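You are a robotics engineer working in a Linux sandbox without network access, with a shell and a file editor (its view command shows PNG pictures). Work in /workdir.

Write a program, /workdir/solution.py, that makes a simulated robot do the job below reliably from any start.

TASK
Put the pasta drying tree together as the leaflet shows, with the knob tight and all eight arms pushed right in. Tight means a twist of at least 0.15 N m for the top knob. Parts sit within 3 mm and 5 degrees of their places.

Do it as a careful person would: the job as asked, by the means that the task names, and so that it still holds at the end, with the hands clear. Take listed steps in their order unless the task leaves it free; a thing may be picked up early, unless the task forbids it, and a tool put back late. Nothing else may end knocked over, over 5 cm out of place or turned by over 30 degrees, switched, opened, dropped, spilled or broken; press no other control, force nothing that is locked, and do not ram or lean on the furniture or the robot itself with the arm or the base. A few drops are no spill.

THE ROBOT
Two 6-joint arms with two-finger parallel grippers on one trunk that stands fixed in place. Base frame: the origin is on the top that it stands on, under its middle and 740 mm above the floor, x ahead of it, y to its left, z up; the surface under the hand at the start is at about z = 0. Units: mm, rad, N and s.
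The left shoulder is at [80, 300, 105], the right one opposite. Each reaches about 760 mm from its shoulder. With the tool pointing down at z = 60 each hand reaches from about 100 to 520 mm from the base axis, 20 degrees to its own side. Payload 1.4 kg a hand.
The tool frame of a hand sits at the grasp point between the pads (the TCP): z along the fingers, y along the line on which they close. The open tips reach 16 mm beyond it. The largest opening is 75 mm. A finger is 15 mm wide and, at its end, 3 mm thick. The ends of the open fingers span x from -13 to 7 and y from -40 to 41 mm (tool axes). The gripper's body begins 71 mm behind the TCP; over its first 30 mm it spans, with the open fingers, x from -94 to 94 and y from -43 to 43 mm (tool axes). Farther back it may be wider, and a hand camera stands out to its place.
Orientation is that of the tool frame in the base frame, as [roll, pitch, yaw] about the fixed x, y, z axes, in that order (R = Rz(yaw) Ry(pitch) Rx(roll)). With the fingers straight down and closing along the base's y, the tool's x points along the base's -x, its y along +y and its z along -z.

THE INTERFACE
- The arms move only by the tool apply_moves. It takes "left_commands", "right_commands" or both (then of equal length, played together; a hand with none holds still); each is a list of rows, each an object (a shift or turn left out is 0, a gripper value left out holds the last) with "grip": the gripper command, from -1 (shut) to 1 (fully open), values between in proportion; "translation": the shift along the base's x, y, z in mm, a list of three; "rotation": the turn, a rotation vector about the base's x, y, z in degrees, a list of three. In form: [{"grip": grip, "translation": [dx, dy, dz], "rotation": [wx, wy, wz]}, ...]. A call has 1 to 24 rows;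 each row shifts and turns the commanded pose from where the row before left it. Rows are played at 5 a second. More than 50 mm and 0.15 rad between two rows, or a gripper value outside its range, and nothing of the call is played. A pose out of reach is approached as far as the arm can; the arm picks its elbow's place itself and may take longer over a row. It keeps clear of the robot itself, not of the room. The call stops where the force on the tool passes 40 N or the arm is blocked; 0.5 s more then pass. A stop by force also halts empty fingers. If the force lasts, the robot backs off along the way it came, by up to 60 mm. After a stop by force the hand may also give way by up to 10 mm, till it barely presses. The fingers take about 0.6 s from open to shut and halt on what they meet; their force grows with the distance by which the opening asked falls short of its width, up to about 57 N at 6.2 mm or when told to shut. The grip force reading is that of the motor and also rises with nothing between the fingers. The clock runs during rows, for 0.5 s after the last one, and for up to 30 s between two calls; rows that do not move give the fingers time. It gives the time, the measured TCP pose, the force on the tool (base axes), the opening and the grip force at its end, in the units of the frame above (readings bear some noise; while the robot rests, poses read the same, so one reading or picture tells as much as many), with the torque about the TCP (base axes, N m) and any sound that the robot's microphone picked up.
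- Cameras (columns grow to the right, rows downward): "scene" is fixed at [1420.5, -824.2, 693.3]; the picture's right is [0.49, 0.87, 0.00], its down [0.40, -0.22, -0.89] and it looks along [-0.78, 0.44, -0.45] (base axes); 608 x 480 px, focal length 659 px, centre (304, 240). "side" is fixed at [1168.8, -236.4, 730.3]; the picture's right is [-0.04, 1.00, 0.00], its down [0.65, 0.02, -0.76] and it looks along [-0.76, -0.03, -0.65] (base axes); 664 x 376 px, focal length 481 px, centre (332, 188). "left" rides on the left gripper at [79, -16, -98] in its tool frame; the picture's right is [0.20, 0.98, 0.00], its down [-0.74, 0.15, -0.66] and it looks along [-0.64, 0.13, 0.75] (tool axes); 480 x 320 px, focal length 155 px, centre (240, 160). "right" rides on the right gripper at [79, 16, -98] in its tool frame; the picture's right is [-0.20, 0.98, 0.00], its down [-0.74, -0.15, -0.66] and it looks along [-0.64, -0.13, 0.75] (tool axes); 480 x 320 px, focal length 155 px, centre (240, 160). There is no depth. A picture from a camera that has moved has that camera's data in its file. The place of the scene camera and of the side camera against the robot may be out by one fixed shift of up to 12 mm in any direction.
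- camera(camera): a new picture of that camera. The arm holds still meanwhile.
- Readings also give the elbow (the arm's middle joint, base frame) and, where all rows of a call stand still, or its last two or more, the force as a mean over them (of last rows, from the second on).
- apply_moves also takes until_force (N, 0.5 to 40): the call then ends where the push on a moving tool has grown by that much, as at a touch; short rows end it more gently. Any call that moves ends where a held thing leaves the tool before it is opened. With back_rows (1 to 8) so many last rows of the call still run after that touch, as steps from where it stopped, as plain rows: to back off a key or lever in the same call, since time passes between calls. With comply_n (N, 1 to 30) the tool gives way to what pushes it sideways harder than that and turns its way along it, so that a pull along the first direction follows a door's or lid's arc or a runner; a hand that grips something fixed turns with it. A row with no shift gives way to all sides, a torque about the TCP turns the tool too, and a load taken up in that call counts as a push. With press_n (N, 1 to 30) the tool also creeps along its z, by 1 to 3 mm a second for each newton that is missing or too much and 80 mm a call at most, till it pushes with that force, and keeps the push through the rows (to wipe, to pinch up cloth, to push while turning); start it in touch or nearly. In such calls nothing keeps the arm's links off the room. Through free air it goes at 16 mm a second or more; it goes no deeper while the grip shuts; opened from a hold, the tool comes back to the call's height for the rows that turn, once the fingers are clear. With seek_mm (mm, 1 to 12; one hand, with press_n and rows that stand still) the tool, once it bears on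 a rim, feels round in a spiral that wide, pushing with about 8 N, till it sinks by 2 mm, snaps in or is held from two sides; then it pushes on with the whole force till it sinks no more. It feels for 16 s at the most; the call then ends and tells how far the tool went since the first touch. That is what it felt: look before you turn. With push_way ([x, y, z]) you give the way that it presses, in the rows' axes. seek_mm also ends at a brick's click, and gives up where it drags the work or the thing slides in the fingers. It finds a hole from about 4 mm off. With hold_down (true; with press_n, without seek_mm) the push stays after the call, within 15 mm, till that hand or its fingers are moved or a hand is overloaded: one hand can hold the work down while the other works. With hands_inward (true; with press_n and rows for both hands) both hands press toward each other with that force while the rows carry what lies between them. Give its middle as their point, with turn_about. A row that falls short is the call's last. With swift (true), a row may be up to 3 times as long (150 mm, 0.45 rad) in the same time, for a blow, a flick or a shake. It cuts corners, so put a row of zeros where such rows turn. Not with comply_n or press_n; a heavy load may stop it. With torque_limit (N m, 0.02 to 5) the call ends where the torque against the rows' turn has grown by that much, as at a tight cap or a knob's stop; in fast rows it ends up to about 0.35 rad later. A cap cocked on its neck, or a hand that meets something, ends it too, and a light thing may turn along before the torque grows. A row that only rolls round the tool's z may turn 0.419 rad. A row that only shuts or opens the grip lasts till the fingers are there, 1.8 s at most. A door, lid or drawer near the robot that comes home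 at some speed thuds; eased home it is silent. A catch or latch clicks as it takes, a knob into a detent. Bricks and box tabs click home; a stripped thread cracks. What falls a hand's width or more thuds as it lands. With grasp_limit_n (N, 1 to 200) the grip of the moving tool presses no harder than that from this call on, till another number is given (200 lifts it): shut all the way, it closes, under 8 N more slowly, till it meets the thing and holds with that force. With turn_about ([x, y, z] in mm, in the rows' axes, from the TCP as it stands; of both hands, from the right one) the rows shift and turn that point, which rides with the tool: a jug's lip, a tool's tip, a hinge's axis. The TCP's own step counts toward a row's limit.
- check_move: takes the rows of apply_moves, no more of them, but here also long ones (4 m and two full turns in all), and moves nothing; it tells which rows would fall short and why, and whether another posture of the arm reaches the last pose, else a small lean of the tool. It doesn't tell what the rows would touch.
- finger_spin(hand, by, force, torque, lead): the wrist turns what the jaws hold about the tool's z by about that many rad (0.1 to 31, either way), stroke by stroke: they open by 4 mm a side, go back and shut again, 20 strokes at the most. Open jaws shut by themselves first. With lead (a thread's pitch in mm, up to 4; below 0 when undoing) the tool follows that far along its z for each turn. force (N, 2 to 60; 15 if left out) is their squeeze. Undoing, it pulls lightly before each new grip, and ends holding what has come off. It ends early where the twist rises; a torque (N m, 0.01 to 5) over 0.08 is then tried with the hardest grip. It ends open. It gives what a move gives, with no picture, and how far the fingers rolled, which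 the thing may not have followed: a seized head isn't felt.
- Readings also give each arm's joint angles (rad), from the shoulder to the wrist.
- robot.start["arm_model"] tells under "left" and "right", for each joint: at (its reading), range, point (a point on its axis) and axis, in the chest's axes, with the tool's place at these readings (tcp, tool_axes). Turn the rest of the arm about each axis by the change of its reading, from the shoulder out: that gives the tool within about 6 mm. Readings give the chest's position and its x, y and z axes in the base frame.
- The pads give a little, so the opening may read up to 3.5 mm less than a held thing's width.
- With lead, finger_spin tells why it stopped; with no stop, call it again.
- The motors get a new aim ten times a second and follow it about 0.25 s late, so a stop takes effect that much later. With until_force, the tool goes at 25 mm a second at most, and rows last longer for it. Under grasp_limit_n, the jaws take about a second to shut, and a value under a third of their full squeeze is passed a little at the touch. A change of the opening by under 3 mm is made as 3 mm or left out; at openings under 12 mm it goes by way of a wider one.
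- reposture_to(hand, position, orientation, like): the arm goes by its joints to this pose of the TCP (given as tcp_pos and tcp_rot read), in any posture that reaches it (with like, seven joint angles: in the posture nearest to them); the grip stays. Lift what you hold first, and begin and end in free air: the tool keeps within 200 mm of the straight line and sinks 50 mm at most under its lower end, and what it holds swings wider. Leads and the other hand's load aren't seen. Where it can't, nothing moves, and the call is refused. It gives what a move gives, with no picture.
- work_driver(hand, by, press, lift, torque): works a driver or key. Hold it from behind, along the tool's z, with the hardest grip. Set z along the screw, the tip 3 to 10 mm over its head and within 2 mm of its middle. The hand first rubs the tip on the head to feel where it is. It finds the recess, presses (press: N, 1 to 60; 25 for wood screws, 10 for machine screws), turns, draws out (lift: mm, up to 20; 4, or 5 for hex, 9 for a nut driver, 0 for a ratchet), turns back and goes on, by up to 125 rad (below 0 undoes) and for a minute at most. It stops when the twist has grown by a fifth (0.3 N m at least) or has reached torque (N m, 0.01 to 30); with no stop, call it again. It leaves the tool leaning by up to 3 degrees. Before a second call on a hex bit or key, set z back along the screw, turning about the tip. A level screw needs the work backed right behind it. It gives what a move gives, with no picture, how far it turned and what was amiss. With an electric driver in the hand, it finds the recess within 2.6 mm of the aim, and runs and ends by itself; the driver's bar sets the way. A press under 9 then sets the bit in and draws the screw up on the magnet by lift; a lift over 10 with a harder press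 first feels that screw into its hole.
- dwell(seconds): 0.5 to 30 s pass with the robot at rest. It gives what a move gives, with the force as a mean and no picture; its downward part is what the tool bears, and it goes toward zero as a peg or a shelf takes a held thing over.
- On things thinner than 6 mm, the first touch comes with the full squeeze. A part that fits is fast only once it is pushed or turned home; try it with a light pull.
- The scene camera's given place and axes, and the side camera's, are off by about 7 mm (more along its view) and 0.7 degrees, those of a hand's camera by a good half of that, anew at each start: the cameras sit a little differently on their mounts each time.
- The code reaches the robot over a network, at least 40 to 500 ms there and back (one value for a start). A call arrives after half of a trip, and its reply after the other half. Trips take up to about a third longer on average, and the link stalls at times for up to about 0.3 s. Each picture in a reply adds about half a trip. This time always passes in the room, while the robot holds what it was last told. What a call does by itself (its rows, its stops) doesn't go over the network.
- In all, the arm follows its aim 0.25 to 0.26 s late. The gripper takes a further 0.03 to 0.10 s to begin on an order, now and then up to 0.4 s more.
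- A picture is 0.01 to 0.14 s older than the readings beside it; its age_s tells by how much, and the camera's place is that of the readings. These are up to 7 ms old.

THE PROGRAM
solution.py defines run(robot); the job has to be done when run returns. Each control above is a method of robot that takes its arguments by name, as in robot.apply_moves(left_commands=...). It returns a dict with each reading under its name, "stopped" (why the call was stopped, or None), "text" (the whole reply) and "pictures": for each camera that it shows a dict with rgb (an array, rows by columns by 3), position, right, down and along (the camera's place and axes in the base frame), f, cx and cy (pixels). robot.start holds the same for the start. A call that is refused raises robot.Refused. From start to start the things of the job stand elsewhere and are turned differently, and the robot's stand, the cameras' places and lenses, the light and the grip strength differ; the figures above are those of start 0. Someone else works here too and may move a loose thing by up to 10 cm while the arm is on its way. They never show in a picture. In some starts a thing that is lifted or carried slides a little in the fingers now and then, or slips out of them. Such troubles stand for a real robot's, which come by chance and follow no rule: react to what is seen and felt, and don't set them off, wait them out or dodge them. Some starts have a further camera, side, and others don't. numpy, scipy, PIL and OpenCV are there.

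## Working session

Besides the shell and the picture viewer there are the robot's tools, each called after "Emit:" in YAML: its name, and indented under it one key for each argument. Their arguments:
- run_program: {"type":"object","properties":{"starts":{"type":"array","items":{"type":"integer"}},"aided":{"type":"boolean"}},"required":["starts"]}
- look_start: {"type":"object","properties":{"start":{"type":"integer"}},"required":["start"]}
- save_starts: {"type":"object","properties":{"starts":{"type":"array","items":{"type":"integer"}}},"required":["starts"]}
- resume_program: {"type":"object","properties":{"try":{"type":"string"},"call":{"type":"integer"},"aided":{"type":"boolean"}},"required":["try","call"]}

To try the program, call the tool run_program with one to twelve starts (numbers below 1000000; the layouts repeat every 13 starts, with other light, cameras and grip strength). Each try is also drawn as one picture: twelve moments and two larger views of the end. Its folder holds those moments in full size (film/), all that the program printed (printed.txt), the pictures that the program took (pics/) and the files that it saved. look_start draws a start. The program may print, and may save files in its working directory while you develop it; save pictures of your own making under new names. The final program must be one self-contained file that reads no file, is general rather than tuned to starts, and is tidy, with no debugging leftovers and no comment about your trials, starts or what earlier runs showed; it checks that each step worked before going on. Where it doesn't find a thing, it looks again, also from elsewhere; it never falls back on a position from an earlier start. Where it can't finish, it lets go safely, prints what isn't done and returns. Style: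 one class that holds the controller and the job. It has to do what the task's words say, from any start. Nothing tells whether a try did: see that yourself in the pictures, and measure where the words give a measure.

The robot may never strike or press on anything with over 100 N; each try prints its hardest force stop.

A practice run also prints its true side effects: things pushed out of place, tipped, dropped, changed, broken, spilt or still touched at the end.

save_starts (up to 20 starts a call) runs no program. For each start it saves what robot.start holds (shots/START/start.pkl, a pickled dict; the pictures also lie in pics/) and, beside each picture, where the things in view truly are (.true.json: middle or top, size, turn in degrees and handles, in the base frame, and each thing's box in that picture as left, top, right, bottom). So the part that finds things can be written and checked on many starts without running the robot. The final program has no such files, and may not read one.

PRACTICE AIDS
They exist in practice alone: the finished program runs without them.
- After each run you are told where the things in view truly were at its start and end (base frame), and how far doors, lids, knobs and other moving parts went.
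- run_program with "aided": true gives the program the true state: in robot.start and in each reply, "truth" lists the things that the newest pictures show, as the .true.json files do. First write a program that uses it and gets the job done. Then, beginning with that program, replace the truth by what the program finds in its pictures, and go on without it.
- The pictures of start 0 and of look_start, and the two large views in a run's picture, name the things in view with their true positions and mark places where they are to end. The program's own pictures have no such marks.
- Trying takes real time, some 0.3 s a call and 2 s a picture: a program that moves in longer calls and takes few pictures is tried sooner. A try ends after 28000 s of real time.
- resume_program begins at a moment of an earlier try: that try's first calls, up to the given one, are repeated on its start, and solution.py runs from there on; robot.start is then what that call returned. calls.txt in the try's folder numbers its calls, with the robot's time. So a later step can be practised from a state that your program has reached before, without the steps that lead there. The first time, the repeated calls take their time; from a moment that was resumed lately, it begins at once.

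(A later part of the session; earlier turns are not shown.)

```bash
cd /workdir; cat src/world.py
```

```text
# ---------------------------------------------------------------- what is known of the world

class Body:
    """A part or a camera. Its pose is held relative to its parent: the table (None), a hand or another body."""

    def __init__(self, name, shape, T, parent, state):
        self.name, self.shape, self.pose, self.parent, self.state = name, shape, T, parent, state
        self.play = np.zeros((6, 6))
        self.found = self.fitted = False
        self.misses = 0

    def stack(self):
        """The body and those that it rests on."""
        return [self] + (self.parent.stack() if isinstance(self.parent, Body) else [])

    def root(self):
        return self.stack()[-1]


class World:
    """A Kalman filter over the errors of the arms, the cameras' mounts and the places of the parts."""

    # An arm's errors: its mount, and for each joint an offset, flex, play and an unforeseeable rest; link lengths.
    MOUNT, OFFSET, FLEX, PLAY, SLOP, LENGTHS = (slice(6 * i, 6 * i + 6) for i in range(6))
    SLOP_SIGMA = np.array([0.12, 0.08, 0.08, 0.12, 0.15, 0.2]) * DEG
    ARM_SIGMA = np.r_[sigmas(2.5, 0.25), np.array([1, 1.5, 1.5, 2, 2, 2]) * DEG, np.full(6, 1e-4 * DEG),
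                      np.full(6, 0.15 * DEG), SLOP_SIGMA, np.full(6, 0.7)]

    def __init__(self, start, rng):
        self.rng = rng
        self.cov = np.diag(np.tile(self.ARM_SIGMA, 2) ** 2)
        stand = np.vstack([np.vstack([adjoint(pose(p=-BASE[hand])), np.zeros((30, 6))]) for hand in HANDS])
        self.cov += stand @ np.diag(sigmas(2, (0.8, 0.8, 0.1)) ** 2) @ stand.T
        self.errors = {hand: np.zeros(36) for hand in HANDS}
        self.joints = {hand: ik(hand, read_pose(start, hand)) for hand in HANDS}
        self.opening = {hand: start[hand + '_gripper_width'] for hand in HANDS}
        self.bodies, self.cameras, self.mounts, self.hints = [], {}, {}, {}
        self.table_tones, self.calibrations = {}, dict.fromkeys(HANDS, 0)
        for name, shot in sorted(start['pictures'].items(), key=lambda item: item[0] in HANDS):
            T = Picture(shot).pose
            if name in HANDS:
                self.mounts[name] = inv(read_pose(start, name)) @ T
                self.cameras[name] = self.add(name, None, self.mounts[name], sigmas((2.7, 2.7, 4.5), 0.3), name)
            else:
                self.cameras[name] = self.add(name, None, T, sigmas((8, 8, 12), 0.6))
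        self.part = {name: self.add(name, shape) for name, shape in (
            ('lower foot', foot_shape(False)), ('upper foot', foot_shape(True)), ('post', post_shape()),
            ('pale hub', hub_shape('pale', 0)), ('collar', collar_shape()),
            ('dark hub', hub_shape('dark', np.pi / 4)), ('knob', knob_shape()))}
        dowel, racks = dowel_shape(), [self.add('rack', rack_shape()) for _ in range(2)]
        self.dowels = [self.add('dowel', dowel, shift(x, 0, 18) @ rx(np.pi / 2), sigmas((0.5, 0.3, 1.5), 0.3), rack)
                       for rack in racks for x in (-48, -16, 16, 48)]

    def add(self, name, shape, T=np.eye(4), sigma=np.zeros(6), parent=None):
        body = Body(name, shape, T, parent, slice(len(self.cov), len(self.cov) + 6))
        self.cov = np.pad(self.cov, (0, 6))
        self.cov[body.state, body.state] = body.play = scatter(sigma)
        self.bodies.append(body)
        return body

    @property
    def parts(self):
        """The things whose place is known."""
        return [body for body in self.bodies if body.root().found]

    @staticmethod
    def arm_state(hand):
        return slice(0, 36) if hand == 'left' else slice(36, 72)

    def arm(self, hand, q):
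        """The tool's true pose at these readings, and how it moves with each of the arm's errors."""
        e, load = self.errors[hand], weight_torques(chain(hand, q))
        lean = np.tanh(load / 50)
        links = LINKS.copy()
        stretched = ((1, 0), (2, 0), (2, 2), (3, 0), (3, 2), (4, 2))
        links[tuple(zip(*stretched))] += e[self.LENGTHS]
        base = pose(p=BASE[hand])
        mount = base @ twist(e[self.MOUNT]) @ inv(base)
        bent = q + e[self.OFFSET] + e[self.FLEX] * load + e[self.PLAY] * lean + e[self.SLOP]
        frames = [mount @ F for F in chain(hand, bent, links)]
        turns = screws(frames)
        slides = np.array([np.r_[frames[i - 1][:3, axis], 0, 0, 0] for i, axis in stretched]).T
        return frames[-1], np.hstack([adjoint(mount @ base), turns, turns * load, turns * lean, turns, slides])

    def readings_for(self, hand, T):
        """The joint readings at which the tool truly has this pose."""
        q = wanted = ik(hand, T)
        for _ in range(3):
            q = q + wanted - ik(hand, self.arm(hand, q)[0])
        return q

    def place(self, thing):
        """The pose of a body or a hand in the base frame."""
        if thing is None:
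            return np.eye(4)
        if thing in HANDS:
            return self.arm(thing, self.joints[thing])[0]
        return self.place(thing.parent) @ thing.pose

    def sway(self, thing):
        """The small move, in the base frame, that each error in the state gives a body or a hand."""
        if isinstance(thing, Body):
            J = self.sway(thing.parent)
            J[:, thing.state] = adjoint(self.place(thing))
            return J
        J = np.zeros((6, len(self.cov)))
        if thing:
            J[:, self.arm_state(thing)] = self.arm(thing, self.joints[thing])[1]
        return J

    def relative(self, body, to):
        """How the errors move a body against another thing, in the body's own frame."""
        return adjoint(inv(self.place(body))) @ (self.sway(body) - self.sway(to))

    def doubt(self, body, to=None):
        H = self.relative(body, to)
        return H @ self.cov @ H.T

    def read(self, hand, q):
        """Takes new joint readings. The farther a joint has gone, the less is known of its slop."""
        change = np.abs(q - self.joints[hand])
        kept = np.exp(-change / 0.3 - 0.25 * np.tanh(change / (0.4 * DEG)))
        rows = np.arange(72)[self.arm_state(hand)][self.SLOP]
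        self.errors[hand][self.SLOP] *= kept
        self.cov[rows] *= kept[:, None]
        self.cov[:, rows] *= kept
        self.cov[rows, rows] += self.SLOP_SIGMA ** 2 * (1 - kept ** 2)
        self.joints[hand] = q

    def loosen(self, body, sigma, frame=None):
        """Allows for an unknown move of a body, in its own axes or about another frame."""
        self.cov[body.state, body.state] += scatter(sigma, np.eye(4) if frame is None else inv(self.place(body)) @ frame)

    def jog(self, body, scale=1.0):
        """Allows for a nudge, by which a body and those that it rests on have moved within their play."""
        for link in body.stack():
            self.cov[link.state, link.state] += link.play * (scale if link is body.root() else min(scale, 1.5)) ** 2

    def hold(self, body, hand):
        """Lets a body move with a hand from now on."""
        H = self.relative(body, hand)
        body.pose, body.parent = inv(self.place(hand)) @ self.place(body), hand
        self.cov[body.state] = H @ self.cov
        self.cov[:, body.state] = self.cov @ H.T
        body.play = scatter(sigmas((1, 0.1, 1), (0.4, 1.5, 0.4)), inv(body.pose))
        body.found, body.fitted = True, False

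    def reset(self, body, parent, T, sigma, play):
        """Forgets where a body was and puts it at a pose relative to a parent."""
        body.pose, body.parent, body.play, body.found, body.misses = T, parent, play, True, 0
        self.cov[body.state] = 0
        self.cov[:, body.state] = 0
        self.loosen(body, sigma)

    def lay(self, body, T, sigma):
        """Takes a body to lie on the table at about this pose."""
        level = pose(p=apply(T, body.shape.middle))
        self.reset(body, None, T, sigmas(0.2, 0.1), scatter(sigmas((1, 1, 0), (0, 0, 0.7)), inv(T) @ level))
        self.loosen(body, sigma, level)

    def lose(self, body):
        """Gives up a body's place, and so that of all that rests on it."""
        self.reset(body, None, self.place(body), np.zeros(6), body.play)
        body.found = body.fitted = False

    def correct(self, H, information, pull):
        """A Kalman step for a measurement of H times the errors, in information form."""
        spread = self.cov @ H.T
        gain = spread @ np.linalg.inv(np.eye(len(H)) + information @ H @ spread)
        step = gain @ pull
        self.cov -= gain @ information @ spread.T
        self.cov = (self.cov + self.cov.T) / 2
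        for hand in HANDS:
            self.errors[hand] += step[self.arm_state(hand)]
        for body in self.bodies:
            body.pose = body.pose @ twist(step[body.state])

    def constrain(self, body, to, frame, wanted, sigma):
        """Takes it as known that a frame on a body has the wanted pose, in the axes with a finite sigma."""
        T = self.place(body) @ frame
        information = np.diag(1 / sigma ** 2)
        self.correct(adjoint(inv(frame)) @ self.relative(body, to), information, information @ untwist(inv(T) @ wanted))

    def arm_balls(self, hand):
        """The places and radii of the balls that make up an arm."""
        T = self.place(hand)
        frames = chain(hand, ik(hand, T))
        groups = [(T, hand_balls(hand, self.opening[hand]))] + [(frames[i], b) for i, b in LINK_BALLS.items()]
        return np.vstack([carry(F, b) for F, b in groups]), np.concatenate([b[:, 3] for _, b in groups])

    def screen(self, name, without=(), camera=None):
        """A test of which points in a camera's frame are hidden from it by the robot or by parts."""
        arms = [hand for hand in HANDS if camera is None or hand != name]
        camera = self.place(self.cameras[name]) if camera is None else camera
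        eye, fingers = camera[:3, 3], 2 * len(FINGER_BALLS)
        covers = [(part.shape, inv(self.place(part)), -0.3) for part in self.parts if part not in without]
        covers += [(fingers_shape(round(self.opening[hand], 1)),
                    self.cameras[hand].pose @ inv(camera) if hand == name else inv(self.place(hand)),
                    1.2 if hand == name else 2.5) for hand in HANDS if hand not in without]
        balls = np.vstack([STAND_BALLS] + [np.column_stack(self.arm_balls(hand))[fingers:] for hand in arms])
        centres, radii = balls[:, :3], balls[:, 3]
        apart = norm(centres - eye) > radii + 25

        def hidden(points):
            points = apply(camera, points)
            mask = (to_segment(centres[apart], eye, points) < radii[apart]).any(1)
            for shape, back, grow in covers:
                mask[~mask] = shape.hides(apply(back, eye), apply(back, points[~mask]), grow)
            return mask
        return hidden

    def shows(self, hand, tool, points):
        """The share of the points that a hand's camera would have in view, or in front of it, from a tool pose."""
        camera = tool @ self.cameras[hand].pose
        seen = apply(inv(camera), points)
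        within = (np.abs(seen[:, 0]) < 1.35 * seen[:, 2]) & (np.abs(seen[:, 1]) < 0.93 * seen[:, 2])
        return np.mean(within & ~self.screen(hand, camera=camera)(seen - 24 * unit(seen)))

    def covered(self, name, picture):
        """The pixels in which the robot sees itself."""
        coarse = np.stack(np.meshgrid(*[np.arange(0, n, 4) for n in picture.size]), -1)
        rays = unit(np.concatenate([coarse - picture.centre, np.full(coarse.shape[:2] + (1,), picture.f)], -1))
        mask = self.screen(name, self.parts)(3000 * rays.reshape(-1, 3)).reshape(coarse.shape[:2])
        return cv2.resize(np.uint8(mask), None, fx=4, fy=4)[:picture.size[1], :picture.size[0]] > 0

    def develop(self, name, shot):
        """Makes a picture ready for matching, and takes the arm's readings from it. Until a camera has had a good
        look at the table, the least red tone just in front of the robot is taken for the table's."""
        picture = Picture(shot)
        if name in HANDS:
            self.read(name, ik(name, picture.pose @ inv(self.mounts[name])))
        count, tones = self.table_tones.get(name, (1000, (-0.19, -0.17, 4.8)))
        if count < 15000:
            near = norm(picture.on_plane(self.place(self.cameras[name])) - [170, -170]) < 270
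            shown = picture.tones[near & ~self.covered(name, picture) & (picture.tones[..., 2] > 3.7)]
            table = shown[shown[:, 0] < np.percentile(shown[:, 0], 25) + 0.05] if len(shown) else shown
            if len(table) > count:
                self.table_tones[name] = count, tones = len(table), np.median(table, 0)
        picture.classify(tones)
        return picture

    def take(self, H, fit, X, floor):
        """Corrects the filter by a fit, allowing for errors that all its edges have in common."""
        view = adjoint(inv(X))
        distance = norm(X[:3, 3])
        common = np.diag(floor ** 2) + view @ np.diag(sigmas((0, 0, 0.003 * distance), 0.04) ** 2) @ view.T
        soften = np.linalg.inv(np.eye(6) + fit[2] @ common)
        self.correct(H, soften @ fit[2], soften @ fit[3])

    def see_fingers(self, hand, picture):
        """Learns how a hand's camera sits from where it shows the fingers."""
        camera = self.cameras[hand]
        H, X = -adjoint(inv(self.place(hand))) @ (self.sway(camera) - self.sway(hand)), inv(camera.pose)
        fit = match(picture, fingers_shape(round(self.opening[hand], 1)), X, H @ self.cov @ H.T,
                    self.screen(hand, [hand]), self.rng)
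        if fit and fit[1] > 0.7:
            self.take(H, fit, X, sigmas(1.2, 0.6))
            self.calibrations[hand] += 1

    def together(self, parts):
        """The shape of some parts as they lie, in the first one's frame."""
        back = inv(self.place(parts[0]))
        return Group([(part.shape, back @ self.place(part)) for part in parts]) if parts[1:] else parts[0].shape

    def family(self, root):
        """A body and all that rests on it."""
        return [root] + [body for body in self.bodies if root in body.stack()[1:]]

    def see_parts(self, name, picture, parts, share=0.6, length=20, floor=sigmas(0.15, 0.15)):
        """Matches parts as one, and takes the fit if that share of their edges is found. Gives the share found,
        or None if too little is in view."""
        camera, T = self.cameras[name], self.place(parts[0])
        X = inv(self.place(camera)) @ T
        H = adjoint(inv(T)) @ (np.mean([self.sway(part) for part in parts], 0) - self.sway(camera))
        fit = match(picture, self.together(parts), X, H @ self.cov @ H.T + scatter(sigmas(0.2, 0.2)),
                    self.screen(name, parts), self.rng)
        self.fits[parts[0] if len(parts) < 2 or parts[0].name == 'rack' and floor[0] < 1 else self.cameras[name]] = fit and (round(fit[1], 2), round(fit[4])) #D
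        if not fit or fit[4] < max(length, 45 * (fit[1] <= share)):
            return None
        if fit[1] > share:
            self.take(H, fit, X, floor)
        return fit[1]

    def see(self, name, picture):
        """Corrects the filter by all that a picture shows, the clearest things first. Gives the parts seen."""
        if name in HANDS and self.calibrations[name] < 3 and self.opening[name] > 70:
            self.see_fingers(name, picture)
        camera = self.cameras[name]
        back = inv(self.place(camera))

        def rank(part):
            seen = apply(back @ self.place(part), part.shape.edges[::9, 0])
            shown = (seen[:, 2] > 20) & picture.inside(picture.project(seen))
            return np.sum(shown / np.maximum(norm(seen), 80) ** 2) * (0.1 if part.name == 'dowel' else 1)

        def blur(part):
            H = adjoint(shift(*-part.shape.middle))[:3] @ self.relative(part, camera)
            return picture.f * np.sqrt(np.trace(H @ self.cov @ H.T)) / norm(apply(back @ self.place(part), part.shape.middle))
        self.fits, self.events = {}, [] #D
        ranks = {part: rank(part) for part in self.parts}
        shown = sorted((part for part in ranks if ranks[part] > 0), key=ranks.get, reverse=True)
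        lying = [part for part in shown if part.root().parent is None]
        unsure = min(map(blur, lying), default=0)
        if unsure > 1.2 and (self.see_parts(name, picture, lying, 0.5, 150, sigmas(2, 0.5)) or 0) <= 0.5 and unsure > 5:
            return set()
        self.unsure = unsure #D
        racks = list(dict.fromkeys(part.parent for part in lying if part.root().name == 'rack'))
        groups = [self.family(rack) for rack in racks]
        groups = [[part] for part in shown if part.name != 'dowel'] + groups + [[p] for p in shown if p.name == 'dowel']
        shares = {group[0]: self.see_parts(name, picture, group) for group in groups}
        for group in groups:
            part = group[0]
            if shares[part] is not None and shares[part] <= 0.6 and part.parent not in racks:
                cov = self.cov.copy()
                was, first = self.place(part), self.fits[part] #D
                self.jog(part, 4)
                if (self.see_parts(name, picture, group, 0.75, 50 + 40 * len(group)) or 0) > 0.75:
                    shares[part] = 1
                    self.events.append(('nudged', part.name, first, self.fits[part], untwist(inv(was) @ self.place(part)) * U)) #D
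                else:
                    self.cov = cov
            if shares[part] is not None:
                part.misses = 0 if shares[part] > 0.6 else part.misses + (shares[part] < 0.45)
        self.discover(name, picture)
        return {part for part in shares if (shares[part] or 0) > 0.6}

    def discover(self, name, picture):
        """Looks for what isn't found, or is missed at its place, among the patches that nothing known explains."""
        roots = [body for body in self.bodies if body.shape and body.parent is None]
        sought = [body for body in roots if not body.found or body.misses > 1]
        if not sought:
            return
        camera = self.cameras[name]
        unsure = [part for root in sought for part in self.family(root)]

        def finder():
            J = self.sway(camera)
            return Finder(picture, self.place(camera), J @ self.cov @ J.T, self.screen(name, unsure))
        kinds = {'dowel': self.dowels[0].shape, **{body.name: self.together(self.family(body)) for body in roots + sought[::-1]}}
        self.hints[name] = []
        for outline, tone in list(finder().patches([(p.shape, self.place(p)) for p in self.parts if p not in unsure])):
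            kind, T, fit = finder().identify(outline, tone, kinds, self.rng) or (None, None, None)
            body = next((body for body in sought if body.name == kind), None)
            if body:
                self.events.append(('found', kind, round(fit[1], 2), body.found, apply(T, kinds[kind].middle))) #D
                self.lay(body, T, Finder.ANYWHERE)
                self.take(self.relative(body, camera), fit, inv(self.place(camera)) @ T, sigmas(0.5, 0.5))
                sought.remove(body)
            else:
                self.hints[name].append(finder().ground(centroid(outline), 15))
```

```bash
cd /workdir; cat src/control.py
```

```text
# ---------------------------------------------------------------- the controller and the job

class Failure(Exception):
    """A step didn't work."""


class NoWay(Failure):
    """An arm can't get to where it is wanted."""


# A part's seat is a pose in its base's frame. Coming from above, it meets the base at the height of the mouth when
# it is still depth above that seat, and passes over the base from clear on. Seated, it can turn by play degrees.
Joint = namedtuple('Joint', 'base seat mouth depth clear play')


class Assembler:
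    """Drives the two arms and builds the tree."""

    JOINTS = {'upper foot': Joint('lower foot', rz(np.pi / 2), 30, 30, 30, (0, 0, 0.3)),
              'post': Joint('upper foot', shift(z=2), 30, 28, 28, (1, 1, 0.4)),
              'pale hub': Joint('post', shift(z=208), 290, 82, 92, (0.2, 0.2, 0.5)),
              'collar': Joint('post', shift(z=234), 290, 56, 66, (0, 0, 0)),
              'dark hub': Joint('post', shift(z=264) @ rz(np.pi / 4), 290, 26, 36, (0.2, 0.2, 0.5)),
              'knob': Joint('post', shift(z=298), 300, 2, 10, (0.2, 0.2, 0))}
    TRIES = 8

    DITHER = np.repeat([1.55, -1.42, 1.29, -1.17, 1.05, -0.94, 0.83, -0.72, 0.6, -0.45, 0, 0], 2)[:-1]
    DITHER_WAYS = np.array([1, 1, -1, 1, -1, 1])
    PARKED = {hand: np.array([(azimuth, shoulder, 65, 72, 0, 0) for shoulder in (-12, -30) for azimuth in ways]) * DEG
              for hand, ways in zip(HANDS, ((10, 30), (-25, -10, -40)))}
    STATIONS = {'right': ((-30, -1), (0, -1), (30, -1), (25, 1), (-10, 1), (-45, 1)),
                'left': ((-70, -1), (-40, -1), (-10, -1), (20, -1))}

    def __init__(self, robot):
        self.robot, self.reply = robot, robot.start
        self.rng = np.random.default_rng(0)
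        self.world = World(robot.start, self.rng)
        self.room = Room(self.world, self.rng)
        self.aim = {hand: read_pose(robot.start, hand) for hand in HANDS}
        self.sag = {hand: np.zeros(6) for hand in HANDS}
        self.held, self.width = dict.fromkeys(HANDS), {}
        self.bracing = self.working = self.site = None
        self.arms = dict.fromkeys((hub, i) for hub in ('pale hub', 'dark hub') for i in range(4))
        self.explored = self.tight = self.checked = False

    # ------------------------------------------------------------ moving

    def call(self, name, **arguments):
        try:
            self.reply = getattr(self.robot, name)(**arguments)
        except self.robot.Refused as refused:
            raise Failure(str(refused)) from refused
        for hand in HANDS:
            self.world.read(hand, ik(hand, read_pose(self.reply, hand)))
            self.world.opening[hand] = self.reply[hand + '_gripper_width']
        return self.reply

    def rows(self, hand, commands):
        poses = np.concatenate([self.aim[hand][None], fk(hand, commands)])
        turns = rotvec(poses[1:] @ inv(poses[:-1])) / DEG
        return {hand + '_commands': [{'translation': step.tolist(), 'rotation': turn.tolist()}
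                                     for step, turn in zip(np.diff(poses[:, :3, 3], axis=0), turns)]}

    def play(self, hand, commands):
        """Plays joint commands, one for each row; long steps are split."""
        q = np.vstack([ik(hand, self.aim[hand]), np.clip(commands, Q_LOW + 0.02, Q_HIGH - 0.02)])
        far, turn = gap(fk(hand, q[:-1]), fk(hand, q[1:]))
        splits = np.ceil(np.maximum(far / 46, turn / 0.138) + 1e-9)
        times = np.concatenate([i + np.arange(1, n + 1) / n for i, n in enumerate(splits)])
        q = np.array([np.interp(times, np.arange(len(q)), joint) for joint in q.T]).T
        for first in range(0, len(q), 24):
            batch = q[first:first + 24]
            self.vet(hand, batch)
            reply = self.call('apply_moves', **self.rows(hand, batch))
            halted = reply['stopped'] or ('out of reach' in reply['text'] and 'out of reach')
            self.aim[hand] = read_pose(reply, hand) if halted else fk(hand, batch[-1])
            self.check_holds()
            if halted:
                raise Failure(f'a move was cut short ({halted})')

    def vet(self, hand, commands):
        """Asks the robot about moves that pass close to itself, and keeps farther from what it objects to."""
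        world, room = self.world, self.room
        if room.clearance(hand, commands, world.opening[hand], None, others=[world.arm_balls(OTHER[hand])]).min() < 35:
            text = self.robot.check_move(**self.rows(hand, commands))['text']
            short = re.search(r'fall short: row (\d+)', text)
            if short:
                if 'other arm' in text:
                    room.elbow_room += 10
                else:
                    room.refused[hand].append(ik(hand, world.arm(hand, commands[int(short.group(1)) - 1])[0]))
                raise NoWay(f'the {hand} arm would come too near the robot')

    def check_holds(self):
        for hand, part in self.held.items():
            if part and self.world.opening[hand] < self.width[hand] - 5:
                self.held[hand] = None
                self.world.lose(part)
                raise Failure(f'the {part.name} slipped out of the fingers')

    def effort(self, hand, q):
        """How far the command has to lie beyond the readings to carry the load."""
        frames, part, torque = chain(hand, q), self.held[hand], 0
        if part:
            torque = torques(frames, apply(frames[-1] @ part.pose, part.shape.middle), part.shape.weight * EZ)
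        return SAG + self.sag[hand] + torque / STIFFNESS

    def track(self, hand, readings):
        """Commands that lead the readings by the joints' friction."""
        q = self.world.joints[hand]
        lead = np.clip((ik(hand, self.aim[hand]) - self.effort(hand, q) - q) / friction(hand, q), -1, 1)
        commands = []
        for wanted in readings:
            lead, q = np.clip(lead + (wanted - q) / (0.12 * DEG), -1, 1), wanted
            commands.append(q + self.effort(hand, q) + friction(hand, q) * lead)
        return np.array(commands)

    def follow(self, hand, path, pace=42.0):
        """Goes through true joint angles, slowly at both ends."""
        readings = np.array([self.world.joints[hand]] + [self.world.readings_for(hand, T) for T in fk(hand, path[1:])])
        marks = np.r_[0, np.cumsum(norm(np.diff(readings, axis=0) * JOINT_REACH) + 1e-6)]
        stops = [0.0]
        while stops[-1] < marks[-1]:
            stops.append(stops[-1] + min(pace, 8 + stops[-1], 5 + 0.45 * (marks[-1] - stops[-1])))
        stops += [marks[-1]] * 2
        if marks[-1] > 0.5:
            self.play(hand, self.track(hand, np.array([np.interp(stops[1:], marks, joint) for joint in readings.T]).T))

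    def slide(self, hand, *poses, pace=18.0):
        """Goes in straight lines through true tool poses."""
        stops = [self.world.place(hand)]
        for T in poses:
            stops += list(blend(stops[-1], T, np.linspace(0, 1, int(gap(stops[-1], T)[0] / 15) + 2)[1:]))
        self.follow(hand, ik(hand, np.array(stops)), pace)

    def back_out(self, hand, *poses):
        """Slides out of a tight place, and goes on if that is cut short."""
        for _ in range(3):
            with suppress(Failure):
                return self.slide(hand, *poses)

    def settle(self, hand, T, rounds=1, point=(0, 0, 0), learning=0.6):
        """Brings a point on the tool to its place in a true pose, shaking the joints free of their friction."""
        for _ in range(rounds):
            wanted = self.world.readings_for(hand, T)
            shake = np.outer(self.DITHER, friction(hand, wanted) * self.DITHER_WAYS)
            self.play(hand, wanted + self.effort(hand, wanted) + shake)
            self.sag[hand] += learning * np.clip(wanted - self.world.joints[hand], -DEG, DEG)
            miss, turn = gap(self.world.place(hand) @ pose(p=point), T @ pose(p=point))
            if miss < 1 and turn < DEG / 2:
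                break

    def approach(self, hand, T, way):
        """Comes to a true pose along a way, and on the last stretch makes up for what the arm lags."""
        self.slide(hand, moved(T, -1.5 * way), moved(T, -way))
        self.sag[hand] += np.clip(self.world.readings_for(hand, moved(T, -way)) - self.world.joints[hand], -DEG, DEG)
        self.slide(hand, T)

    def grip(self, hand, opening, force=200):
        self.call('apply_moves', **{hand + '_commands': [{'grip': float(np.clip(opening / 37.5 - 1, -1, 1))}] * 2},
                  grasp_limit_n=force)
        return self.world.opening[hand]

    def posture(self, hand):
        return ik(hand, self.world.place(hand))

    def arm_at(self, hand, tools):
        """The balls of an arm and of what it holds, at these tool poses."""
        frames, part = chain(hand, ik(hand, tools)), self.held[hand]
        groups = [(tools, hand_balls(hand, 75))] + [(frames[i], balls) for i, balls in LINK_BALLS.items()]
        groups += [(tools @ part.pose, part.shape.balls)] if part else []
        return (np.vstack([carry(T, balls).reshape(-1, 3) for T, balls in groups]),
                np.concatenate([np.tile(balls[:, 3], len(tools)) for _, balls in groups]))

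    def freedom(self, hand, reserved=()):
        """The room that an arm has at any joint angles, as things stand and with some balls reserved."""
        part, others = self.held[hand], [self.world.arm_balls(OTHER[hand]), *reserved]
        scene, held = self.room.scene([part]), part and (part.shape, part.pose)
        return lambda q: self.room.clearance(hand, q, self.world.opening[hand], scene, held, others)

    def go(self, hand, goal):
        """Goes to true joint angles by a free way."""
        for _ in range(4):
            path = self.room.route(hand, self.posture(hand), goal, self.freedom(hand))
            if path is None:
                break
            self.sag[hand] *= np.exp(-norm(path[-1] - path[0]))
            with suppress(NoWay):
                return self.follow(hand, path)
        raise NoWay(f'there is no free way for the {hand} arm')

    def park(self, hand):
        """Draws an arm up and out of the other one's way."""
        self.go(hand, self.PARKED[hand][np.minimum(self.freedom(hand)(self.PARKED[hand]), 30).argmax()])

    def travel(self, hand, *tools):
        """Goes to the first of some tool poses; the other arm makes room for all of them, unless it is bracing."""
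        q, other = ik(hand, np.array(tools)), OTHER[hand]
        self.working = hand, q[-1]
        part = self.held[hand]
        room = partial(self.room.clearance, hand, q, 75, None, part and (part.shape, part.pose))
        if self.bracing != other:
            if np.all(room([self.world.arm_balls(other)]) >= np.minimum(room(), 20)):
                with suppress(NoWay):
                    return self.go(hand, q[0])
            self.park(other)
        self.go(hand, q[0])

    # ------------------------------------------------------------ looking

    def snap(self, camera):
        return self.world.develop(camera, self.robot.camera(camera=camera)['pictures'][camera])

    def look(self, *cameras):
        """Takes pictures; gives the parts that they show where these are thought to be."""
        return set().union(*(self.world.see(camera, self.snap(camera)) for camera in cameras))

    def expect(self, part, *cameras):
        """True if a part shows in its place. If it plainly isn't there, the step fails."""
        if any(part in self.look(*cameras) for _ in range(3)):
            return True
        if part.misses > 1:
            root = part.root()
            if not part.fitted:
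                self.world.lose(root if root.misses > 1 and not root.fitted else part)
            raise Failure(f"the {part.name} isn't where it was")
        return False

    def view(self, hand, targets, near, far, liking, reserved=()):
        """Takes a hand's camera to where it shows these points, clear of reserved balls. True if it got there."""
        candidates = self.room.viewpoints(hand, targets.mean(0), near, far, liking)[:350]
        candidates = candidates[self.freedom(hand, reserved)(candidates) > 18][:40] if len(candidates) else candidates
        shown = [self.world.shows(hand, T, targets) for T in fk(hand, candidates)]
        for i in np.argsort(np.arange(len(shown)) / 120 - np.array(shown))[:3]:
            if shown[i] >= 0.5:
                with suppress(NoWay):
                    self.go(hand, candidates[i])
                    return True
        return False

    def look_at(self, place, near=200, far=330, side=0 * EZ):
        """Looks down on a place, best from one side, with the nearest hand that can. Gives the parts seen."""
        ring = place + 40 * rz(circle(6))[:, :3, 0]
        for hand in sorted(HANDS, key=lambda hand: norm(BASE[hand] - place) + 1000 * bool(self.held[hand])):
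            if self.view(hand, ring, near, far, lambda away: 3 * away @ (EZ + side)):
                return self.chart(hand)
        return set()

    def scout(self, place):
        """Looks at a place from all round, and maps the room anew."""
        for side in rz(circle(4))[:, :3, 0]:
            self.look_at(place, 250, 450, 0.6 * side)
        self.room.remap()

    def locate(self, part):
        """Looks for a thing until its place is known: where it was last, at patches that weren't made out, and
        all over the table."""
        world, room, root = self.world, self.room, part.root()
        if root.found and root.misses < 2:
            return
        last = apply(world.place(root), root.shape.middle) * [1, 1, 0]
        self.look(*world.cameras)
        places = [np.r_[cell, 0] for cell in room.cells[::20, ::20][room.table[::20, ::20] > 0]]
        hints = [hint for hints in world.hints.values() for hint in hints if room.lookup(room.table, hint[None, :2]) > 0]
        for place in [last] * bool(root.play.any()) + [p for some in (hints, places)
                                                 for p in sorted(some, key=lambda p: norm(p - last))]:
            if root.found and root.misses < 2:
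                return
            self.say('SEARCH', root.name, place) #D
            self.look_at(place)
        if not root.found or root.misses > 1:
            raise Failure(f"the {root.name} isn't to be found")

    def rise(self, hand):
        """Goes up from the start, leaning the tool as the wrist needs it. An arm that is swung aside keeps its hand
        narrow and turned away from the middle of the table."""
        start, azimuth = read_pose(self.reply, hand), self.world.joints[hand][0]
        facing = rz(azimuth)
        heights = np.linspace(start[2, 3], 345, 12)
        lean = facing @ ry(-np.interp(heights, (start[2, 3], 250, 345), (0, 34, 55)) * DEG) @ inv(facing)
        commands = ik(hand, moved(lean @ pose(start[:3, :3]), start[:3, 3] + np.outer(heights - start[2, 3], EZ)))
        commands += azimuth * np.outer(ramp(np.arange(12), -1, 2), (0.15, 0, 0, 0, -0.16, -0.6))
        self.grip(hand, 4)
        self.play(hand, np.vstack([commands[:1], commands, commands[-1:], commands[-1:]]))

    def chart(self, camera):
        picture = self.snap(camera)
        self.room.note(camera, picture)
        return self.world.see(camera, picture)

    def explore(self):
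        """Finds the parts and maps the table, sweeping each hand's camera over it from above all that stands there."""
        world = self.world
        for camera in world.cameras if not self.room.views else ():
            picture = world.develop(camera, self.robot.start['pictures'][camera])
            world.see(camera, picture)
            if camera not in HANDS:
                self.room.note(camera, picture)
        for hand in HANDS:
            if world.place(hand)[2, 3] < 300:
                self.rise(hand)
            self.grip(hand, 75)
        for camera in world.cameras:
            self.look(camera) if camera in HANDS else self.chart(camera)
        for hand, stations in self.STATIONS.items():
            for azimuth, side in stations:
                with suppress(NoWay):
                    goal = np.array([azimuth, 1, 72, 75, -29 * side, 108 * side]) * DEG
                    self.follow(hand, np.array([self.posture(hand), goal]), 60)
                    self.chart(hand)
        self.room.remap()
        self.explored = True
```

```bash
cd /workdir; cat src/job.py
```

```text
    # ------------------------------------------------------------ choosing grasps

    BACK, UP = 58, 40 * EZ

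    @staticmethod
    def gape(width, way=EZ):
        """The opening with which the fingers come to a thing of this width and leave it, by the way that it moves."""
        return min(75.0, width + (22 if width > 20 else 12 if unit(way)[2] > 0.5 else 34))

    def strain(self, hand, stages, opening, scene):
        """What it costs to pass through tool poses (stage, choice); infinite where it can't be done."""
        q = ik(hand, stages)
        spare = leeway(q).min(0)
        cost = np.where(spare > self.room.LEEWAY, 12 * ramp(spare, 25 * DEG, 0) ** 3, np.inf)
        wrist = norm((stages @ pose(p=-TOOL))[..., :2, 3] - BASE[hand][:2]).min(0)
        cost += 4 * ramp(wrist, 150, 50) ** 2 + 2 * ramp(q[..., 2].min(0), 55 * DEG, 20 * DEG) ** 2
        for failed in self.room.shunned[hand]:
            cost += 5 * ramp(norm((q[0] - failed) * JOINT_REACH), 150, 30)
        room = np.full(len(cost), np.inf)
        for stage in q:
            fit = np.isfinite(cost)
            if fit.any():
                room[fit] = np.minimum(room[fit], self.room.clearance(hand, stage[fit], opening, scene))
                cost[room < 1.5] = np.inf
        return cost + 5 * ramp(room, 12, 0) ** 2

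    def fitness(self, hand, tools, way, width, scene):
        """The cost of tool poses at which a part is taken or left. If it moves sideways, the camera has to lead."""
        sideways = unit(way)[2] < 0.5
        cost, leads = np.full(len(tools), np.inf), (tools[:, :3, 0] @ unit(way) <= -0.4) | ~sideways
        T = tools[leads]
        stages = np.array([T, T @ shift(z=-self.BACK), moved(T, way)])
        cost[leads] = self.strain(hand, stages, self.gape(width, way), scene)
        return cost + sideways * (3 * ramp(tools[:, :3, 2] @ unit(way), -0.35, 0.1) + 2 * tools[:, 2, 1] ** 2)

    def rate(self, hand, part, places, way):
        """For each grasp of a part: the least cost of having it at one of these places, from where it moves by
        way, and the grasp's symmetric twin that has this cost."""
        poses, widths, _ = part.shape.grasps
        twins = part.shape.symmetries[:, None] @ poses
        tools = (np.reshape(places, (-1, 1, 1, 4, 4)) @ twins).reshape(-1, len(poses), 4, 4)
        cost, scene = np.full(tools.shape[:2], np.inf), self.room.scene([part])
        for width in np.unique(widths):
            chosen = (widths == width) & (tools[..., 2, 2] < 0.6)
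            cost[chosen] = self.fitness(hand, tools[chosen], way, width, scene)
        return cost.min(0), twins[cost.argmin(0) % len(twins), np.arange(len(poses))]

    def rates(self, part, places, way=UP):
        return {hand: self.rate(hand, part, places, way) for hand in HANDS}

    def rates_here(self, part):
        return self.rates(part, self.world.place(part), self.way_out(part))

    def way_out(self, part):
        """The move that frees a part: out of its socket, or upward and, from the end of an arm's reach, nearer."""
        place = self.world.place(part)[:3, 3]
        if part.parent and part.root().fitted:
            return 40 * unit((place - self.world.place(part.parent)[:3, 3]) * [1, 1, 0])
        inward = min((base - place for base in BASE.values()), key=norm)
        return self.UP + 20 * unit(inward) * (norm(inward) > 660 and not part.parent)

    @staticmethod
    def choose(part, start, goal):
        """The best grasp to take a part from one rated place to another: its cost, hand, pose and width."""
        _, widths, costs = part.shape.grasps
        totals = {hand: costs + start[hand][0] + goal[hand][0] for hand in HANDS}
        hand = min(totals, key=lambda hand: totals[hand].min())
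        best = totals[hand].argmin()
        return totals[hand][best], hand, start[hand][1][best], widths[best]

    def twins(self, hand, goals, way):
        """Goals for the held part with their symmetric twins, and what each costs."""
        part = self.held[hand]
        goals = (np.reshape(goals, (-1, 1, 4, 4)) @ part.shape.symmetries).reshape(-1, 4, 4)
        return goals, self.fitness(hand, goals @ inv(part.pose), way, self.width[hand], self.room.scene([part]))

    def twin(self, hand, goals, way):
        """That one of the goals and their twins which best suits the part as it is held."""
        goals, cost = self.twins(hand, goals, way)
        if np.isinf(cost.min()):
            raise Failure(f"the {self.held[hand].name} can't be put in its place as it is held")
        return goals[cost.argmin()]

    def spots(self, part, count):
        """Some poses in which a part could lie on the table, clear of everything and of the tree's site."""
        rng, room, shape, n = self.rng, self.room, part.shape, 4000
        spots = shift(rng.uniform(80, 620, n), rng.uniform(-700, 220, n)) @ rz(rng.uniform(0, 2 * np.pi, n))
        spots = spots @ np.array(shape.rests)[rng.integers(len(shape.rests), size=n)]
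        centres, radii = carry(spots, shape.balls), shape.balls[:, 3]
        apart = np.minimum(room.lookup(room.table, centres[..., :2]), norm(centres - self.site[:3, 3]) - 125)
        for other, T in room.scene([part]):
            apart = np.minimum(apart, to_boxes(apply(inv(T), centres), other.boxes))
        return spots[np.argsort(-np.minimum((apart - radii).min(1), 30), kind='stable')[:count]]

    # ------------------------------------------------------------ taking and leaving

    def fetch(self, part, goals, way=UP):
        """Gets a part into a hand that can take it to one of the goals, by way of the table if need be."""
        for hand, held in self.held.items():
            if held is part and self.twins(hand, goals, way)[1].min() < 20:
                return hand
            if held:
                self.put(hand, self.spots(held, 150))
        for fair in (14, 22, 30):
            self.locate(part)
            start, goal = self.rates_here(part), self.rates(part, goals, way)
            direct, detours = self.choose(part, start, goal), []
            for spot in self.spots(part, 150) if direct[0] > fair else ():
                between = self.rates(part, spot)
                first = self.choose(part, start, between)
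                detours.append((first[0] + min(self.choose(part, between, goal)[0], 1000) + 5, first, spot))
                if detours[-1][0] < fair:
                    break
            cost, first, spot = min(detours, key=lambda detour: detour[0], default=(np.inf, None, None))
            self.say('FETCH', part.name, 'direct %.1f' % direct[0], direct[1], 'detour %.1f' % cost, first and (round(first[0], 1), first[1], spot[:3, 3])) #D
            if direct[0] < cost:
                self.pick(direct[1], part, *direct[2:])
                return direct[1]
            if np.isinf(cost):
                self.scout(apply(self.world.place(part), part.shape.middle))
            else:
                self.pick(first[1], part, *first[2:])
                self.put(first[1], spot)
        raise Failure(f'there is no way to grasp the {part.name}')

    def take(self, hand, part, grasp, width, opening, force):
        """Closes the fingers on a part, with the tool at a pose in the part's frame."""
        world = self.world
        planned = world.place(part) @ grasp
        self.say('TAKE', hand, part.name, untwist(grasp) * U, ik(hand, planned) / DEG) #D
        self.grip(hand, opening)
        self.travel(hand, planned @ shift(z=-self.BACK), planned)
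        if not self.expect(part, hand):
            raise Failure(f"the {part.name} doesn't show")
        tool = world.place(part) @ grasp
        self.say('hover', untwist(inv(planned) @ tool) * U, np.sqrt(np.diag(world.doubt(part, hand))) * U) #D
        if gap(tool, planned)[0] > 15 or gap(tool, planned)[1] > 8 * DEG:
            raise Failure(f'the {part.name} has moved')
        try:
            self.approach(hand, tool, 24 * tool[:3, 2])
            self.expect(part, hand)
            miss, turn = gap(world.place(hand), world.place(part) @ grasp)
            self.say('at grasp', untwist(inv(world.place(hand)) @ world.place(part) @ grasp) * U) #D
            if miss > 12 or turn > 8 * DEG:
                raise Failure(f'the {part.name} has moved')
            if miss > 3 or part.fitted:
                self.settle(hand, world.place(part) @ grasp)
            if not width - 5 < self.grip(hand, 0, force) < width + 3:
                raise Failure(f'the fingers missed the {part.name}')
        except Failure:
            self.release(hand, opening)
            world.jog(part, 3)
            raise

    def pick(self, hand, part, grasp, width):
        """Takes a part and lifts it."""
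        world, way = self.world, self.way_out(part)
        self.take(hand, part, grasp, width, self.gape(width, way), 8 if part.name == 'dowel' else 40)
        world.hold(part, hand)
        world.loosen(part, sigmas((0.7, 4, 0.7), (4, 1.5, 4)), world.place(hand))
        world.constrain(part, hand, grasp, world.place(hand), sigmas((np.inf, 0.4, np.inf), (0.5, np.inf, 0.5)))
        self.held[hand], self.width[hand] = part, width
        self.slide(hand, moved(world.place(hand), way))
        self.examine(hand)
        self.say('lifted', world.opening[hand], untwist(part.pose @ grasp) * U, np.sqrt(np.diag(world.doubt(part, hand))) * U) #D

    def examine(self, hand):
        """Finds how the held part sits in the fingers, where it may have slid."""
        part = self.held[hand]
        for scale in (0.5, 5, 12):
            self.world.jog(part, scale)
            if part in self.look(hand):
                return
        self.call('dwell', seconds=0.5)
        self.check_holds()
        if part.misses > 1:
            raise Failure(f"the {part.name} doesn't show in the fingers")

    def release(self, hand, opening):
        self.held[hand] = None
        self.grip(hand, opening)
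        self.back_out(hand, self.world.place(hand) @ shift(z=-self.BACK))

    def put(self, hand, goals):
        """Sets the held part down on the table."""
        world, part = self.world, self.held[hand]
        goal = self.twin(hand, goals, self.UP)
        self.travel(hand, moved(goal, self.UP) @ inv(part.pose), goal @ inv(part.pose))
        with suppress(Failure):
            self.examine(hand)
        self.check_holds()
        self.slide(hand, moved(goal, -1.5 * EZ) @ inv(part.pose))
        self.say('put', part.name, untwist(inv(goal) @ world.place(part)) * U) #D
        world.lay(part, goal, sigmas((4, 4, 0), (0, 0, 2.5)))
        self.release(hand, self.gape(self.width[hand]))
        self.expect(part, hand)

    # ------------------------------------------------------------ the feet, the post and what goes on it

    def choose_site(self):
        """Where the lower foot is to lie, and the parts that are in the way there. The tree mustn't come between
        an arm and the parts that it has to fetch, and the post should go in without being laid down again."""
        world, room, post = self.world, self.room, self.world.part['post']
        x, y, yaw = grid(np.arange(200, 440, 15), np.arange(-280, 40, 15), circle(24)[:12])
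        sites, foot = shift(x, y) @ rz(yaw), world.part['lower foot'].shape.balls[:, :3]
        cross = carry(sites, np.vstack([foot, apply(rz(np.pi / 2), foot)]))
        cost = np.hypot(x - 310, y + 100) / 20 + 100 * ramp(room.lookup(room.table, cross[..., :2]).min(1), 25, 5)
        nearness = {}
        for part in (part for part in world.parts if part.name != 'lower foot'):
            T, balls = world.place(part), cross[:, :len(foot) * (1 if part.name == 'upper foot' else 2)]
            nearness[part] = ramp(to_boxes(apply(inv(T), balls), part.shape.boxes).min(1), 40, 20)
            cost += (8 if part.name in world.part else 100) * nearness[part]
            if part.name not in ('upper foot', 'post', 'dowel'):
                reach = to_segment(sites[:, :3, 3], min(BASE.values(), key=lambda base: norm(base - T[:3, 3])), T[:3, 3])
                cost += 12 * ramp(reach, 230 if part.name == 'rack' else 150, 50) ** 2
        start, totals = self.rates_here(post), {}
        for i in np.argsort(cost)[:150]:
            goal = self.rates(post, sites[i] @ shift(z=2))
            totals[i] = cost[i] + min(self.choose(post, start, goal)[0], 12 + min(goal['right'][0].min(), 12))
        best = min(totals, key=totals.get)
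        self.say('site', totals[best], x[best], y[best], yaw[best] / DEG, [(p.name, n[best]) for p, n in nearness.items() if n[best]]) #D
        return sites[best], [part for part, near in nearness.items() if near[best] > 0.5]

    def lay_foot(self):
        """Clears a site that both arms reach well, and lays the lower foot there."""
        world, foot = self.world, self.world.part['lower foot']
        for body in world.bodies:
            if body.shape:
                self.locate(body)
        self.site, blockers = self.choose_site()
        for part in blockers:
            spots = self.spots(part, 8)
            self.put(self.fetch(part, spots), spots)
        self.put(self.fetch(foot, self.site), self.site)
        foot.fitted = True

    def watch(self, hand, points, tools, near, liking):
        """Brings the other hand's camera to where it shows these points, if it can. Gives the cameras that do."""
        watched = self.view(OTHER[hand], points, near, near + 130, liking, [self.arm_at(hand, np.array(tools))])
        return [hand] + [OTHER[hand]] * watched

    def mate(self, hand, joint, seat):
        """Lowers the held part into a twin of its seat, watched by both hands. Gives the cameras that show it."""
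        world, part, base = self.world, self.held[hand], self.world.part[joint.base]
        nose = (joint.mouth - joint.depth) * EZ
        tip, above = apply(inv(seat), nose), joint.clear + 12

        def tool(height, aside=(0, 0)):
            return world.place(base) @ moved(seat, (*aside, height)) @ inv(part.pose)

        def offset():
            return apply(inv(world.place(base)) @ world.place(part), tip) - nose

        def press(height, aside=(0, 0)):
            self.settle(hand, tool(height, aside), learning=0)
            self.say('  pressed', height, aside, offset(), self.reply[hand + '_ft_force']) #D
            world.jog(base, 0.5)
            world.jog(part, 0.4)
            seen = self.look(*cameras)
            self.say('  looked', offset(), part in seen, base in seen) #D
            return offset()[2]

        planned = tool(above)
        self.travel(hand, planned, tool(0))
        self.examine(hand)
        mouth = apply(world.place(base), np.outer(joint.mouth + np.array([-12, 0, 12]), EZ))
        own = unit(world.place(world.cameras[hand])[:3, 3] - mouth[1])
        cameras = self.watch(hand, mouth, [tool(joint.depth), tool(0), tool(above)], 130,
                             lambda away: -3 * (away @ own) ** 2 - 2 * away[:, 2] ** 2)
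        self.expect(base, *cameras)
        self.say('MATE', part.name, cameras, offset(), ik(hand, tool(0)) / DEG) #D
        if gap(planned, tool(above))[0] > 25 or gap(planned, tool(above))[1] > 15 * DEG:
            raise Failure(f'the {base.name} has moved')
        try:
            self.slide(hand, tool(above), tool(joint.depth + 5))
            self.settle(hand, tool(joint.depth + 5), 3, apply(part.pose, tip))
            self.look(*cameras)
            self.say('  over', offset(), np.sqrt(np.diag(world.doubt(part, base))) * U) #D
            for aside in ((0, 0), (0.8, 0), (-0.8, 0), (0, 0.8), (0, -0.8)):
                self.slide(hand, tool(joint.depth + 1.5, aside))
                if press(joint.depth - 5, aside) < joint.depth - min(2.5, 0.2 * joint.depth):
                    break
                self.slide(hand, tool(joint.depth + 5))
                self.look(*cameras)
            else:
                raise Failure(f"the {part.name} doesn't go in")
            if joint.depth > 5:
                self.slide(hand, tool(-2), pace=6)
                if press(-3) > 2.5 and press(-6) > 2.5:
                    raise Failure(f"the {part.name} doesn't go right down")
        except Failure:
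            if self.held[hand]:
                self.back_out(hand, tool(above))
            else:
                self.seat(part, joint, [hand])
            raise
        return cameras

    def seat(self, part, joint, cameras):
        """Leaves a part in its seat, and makes sure that it stays there."""
        world, hand = self.world, cameras[0]
        world.reset(part, world.part[joint.base], joint.seat, sigmas(0.5, 0.7),
                    scatter(sigmas((0.25, 0.25, 0.05), joint.play)))
        self.release(hand, self.gape(self.width[hand]))
        world.jog(part, 0.5)
        shown = self.expect(part, *cameras)
        self.say('SEATED', part.name, shown, untwist(inv(joint.seat) @ part.pose) * U, self.true(part.name)) #D
        part.fitted = True

    def fit(self, name):
        world, joint = self.world, self.JOINTS[name]
        part, base, way = world.part[name], world.part[joint.base], (joint.clear + 12) * EZ
        self.locate(base)
        hand = self.fetch(part, world.place(base) @ joint.seat, way)
        seat = inv(world.place(base)) @ self.twin(hand, world.place(base) @ joint.seat, way)
        self.seat(part, joint, self.mate(hand, joint, seat))
```

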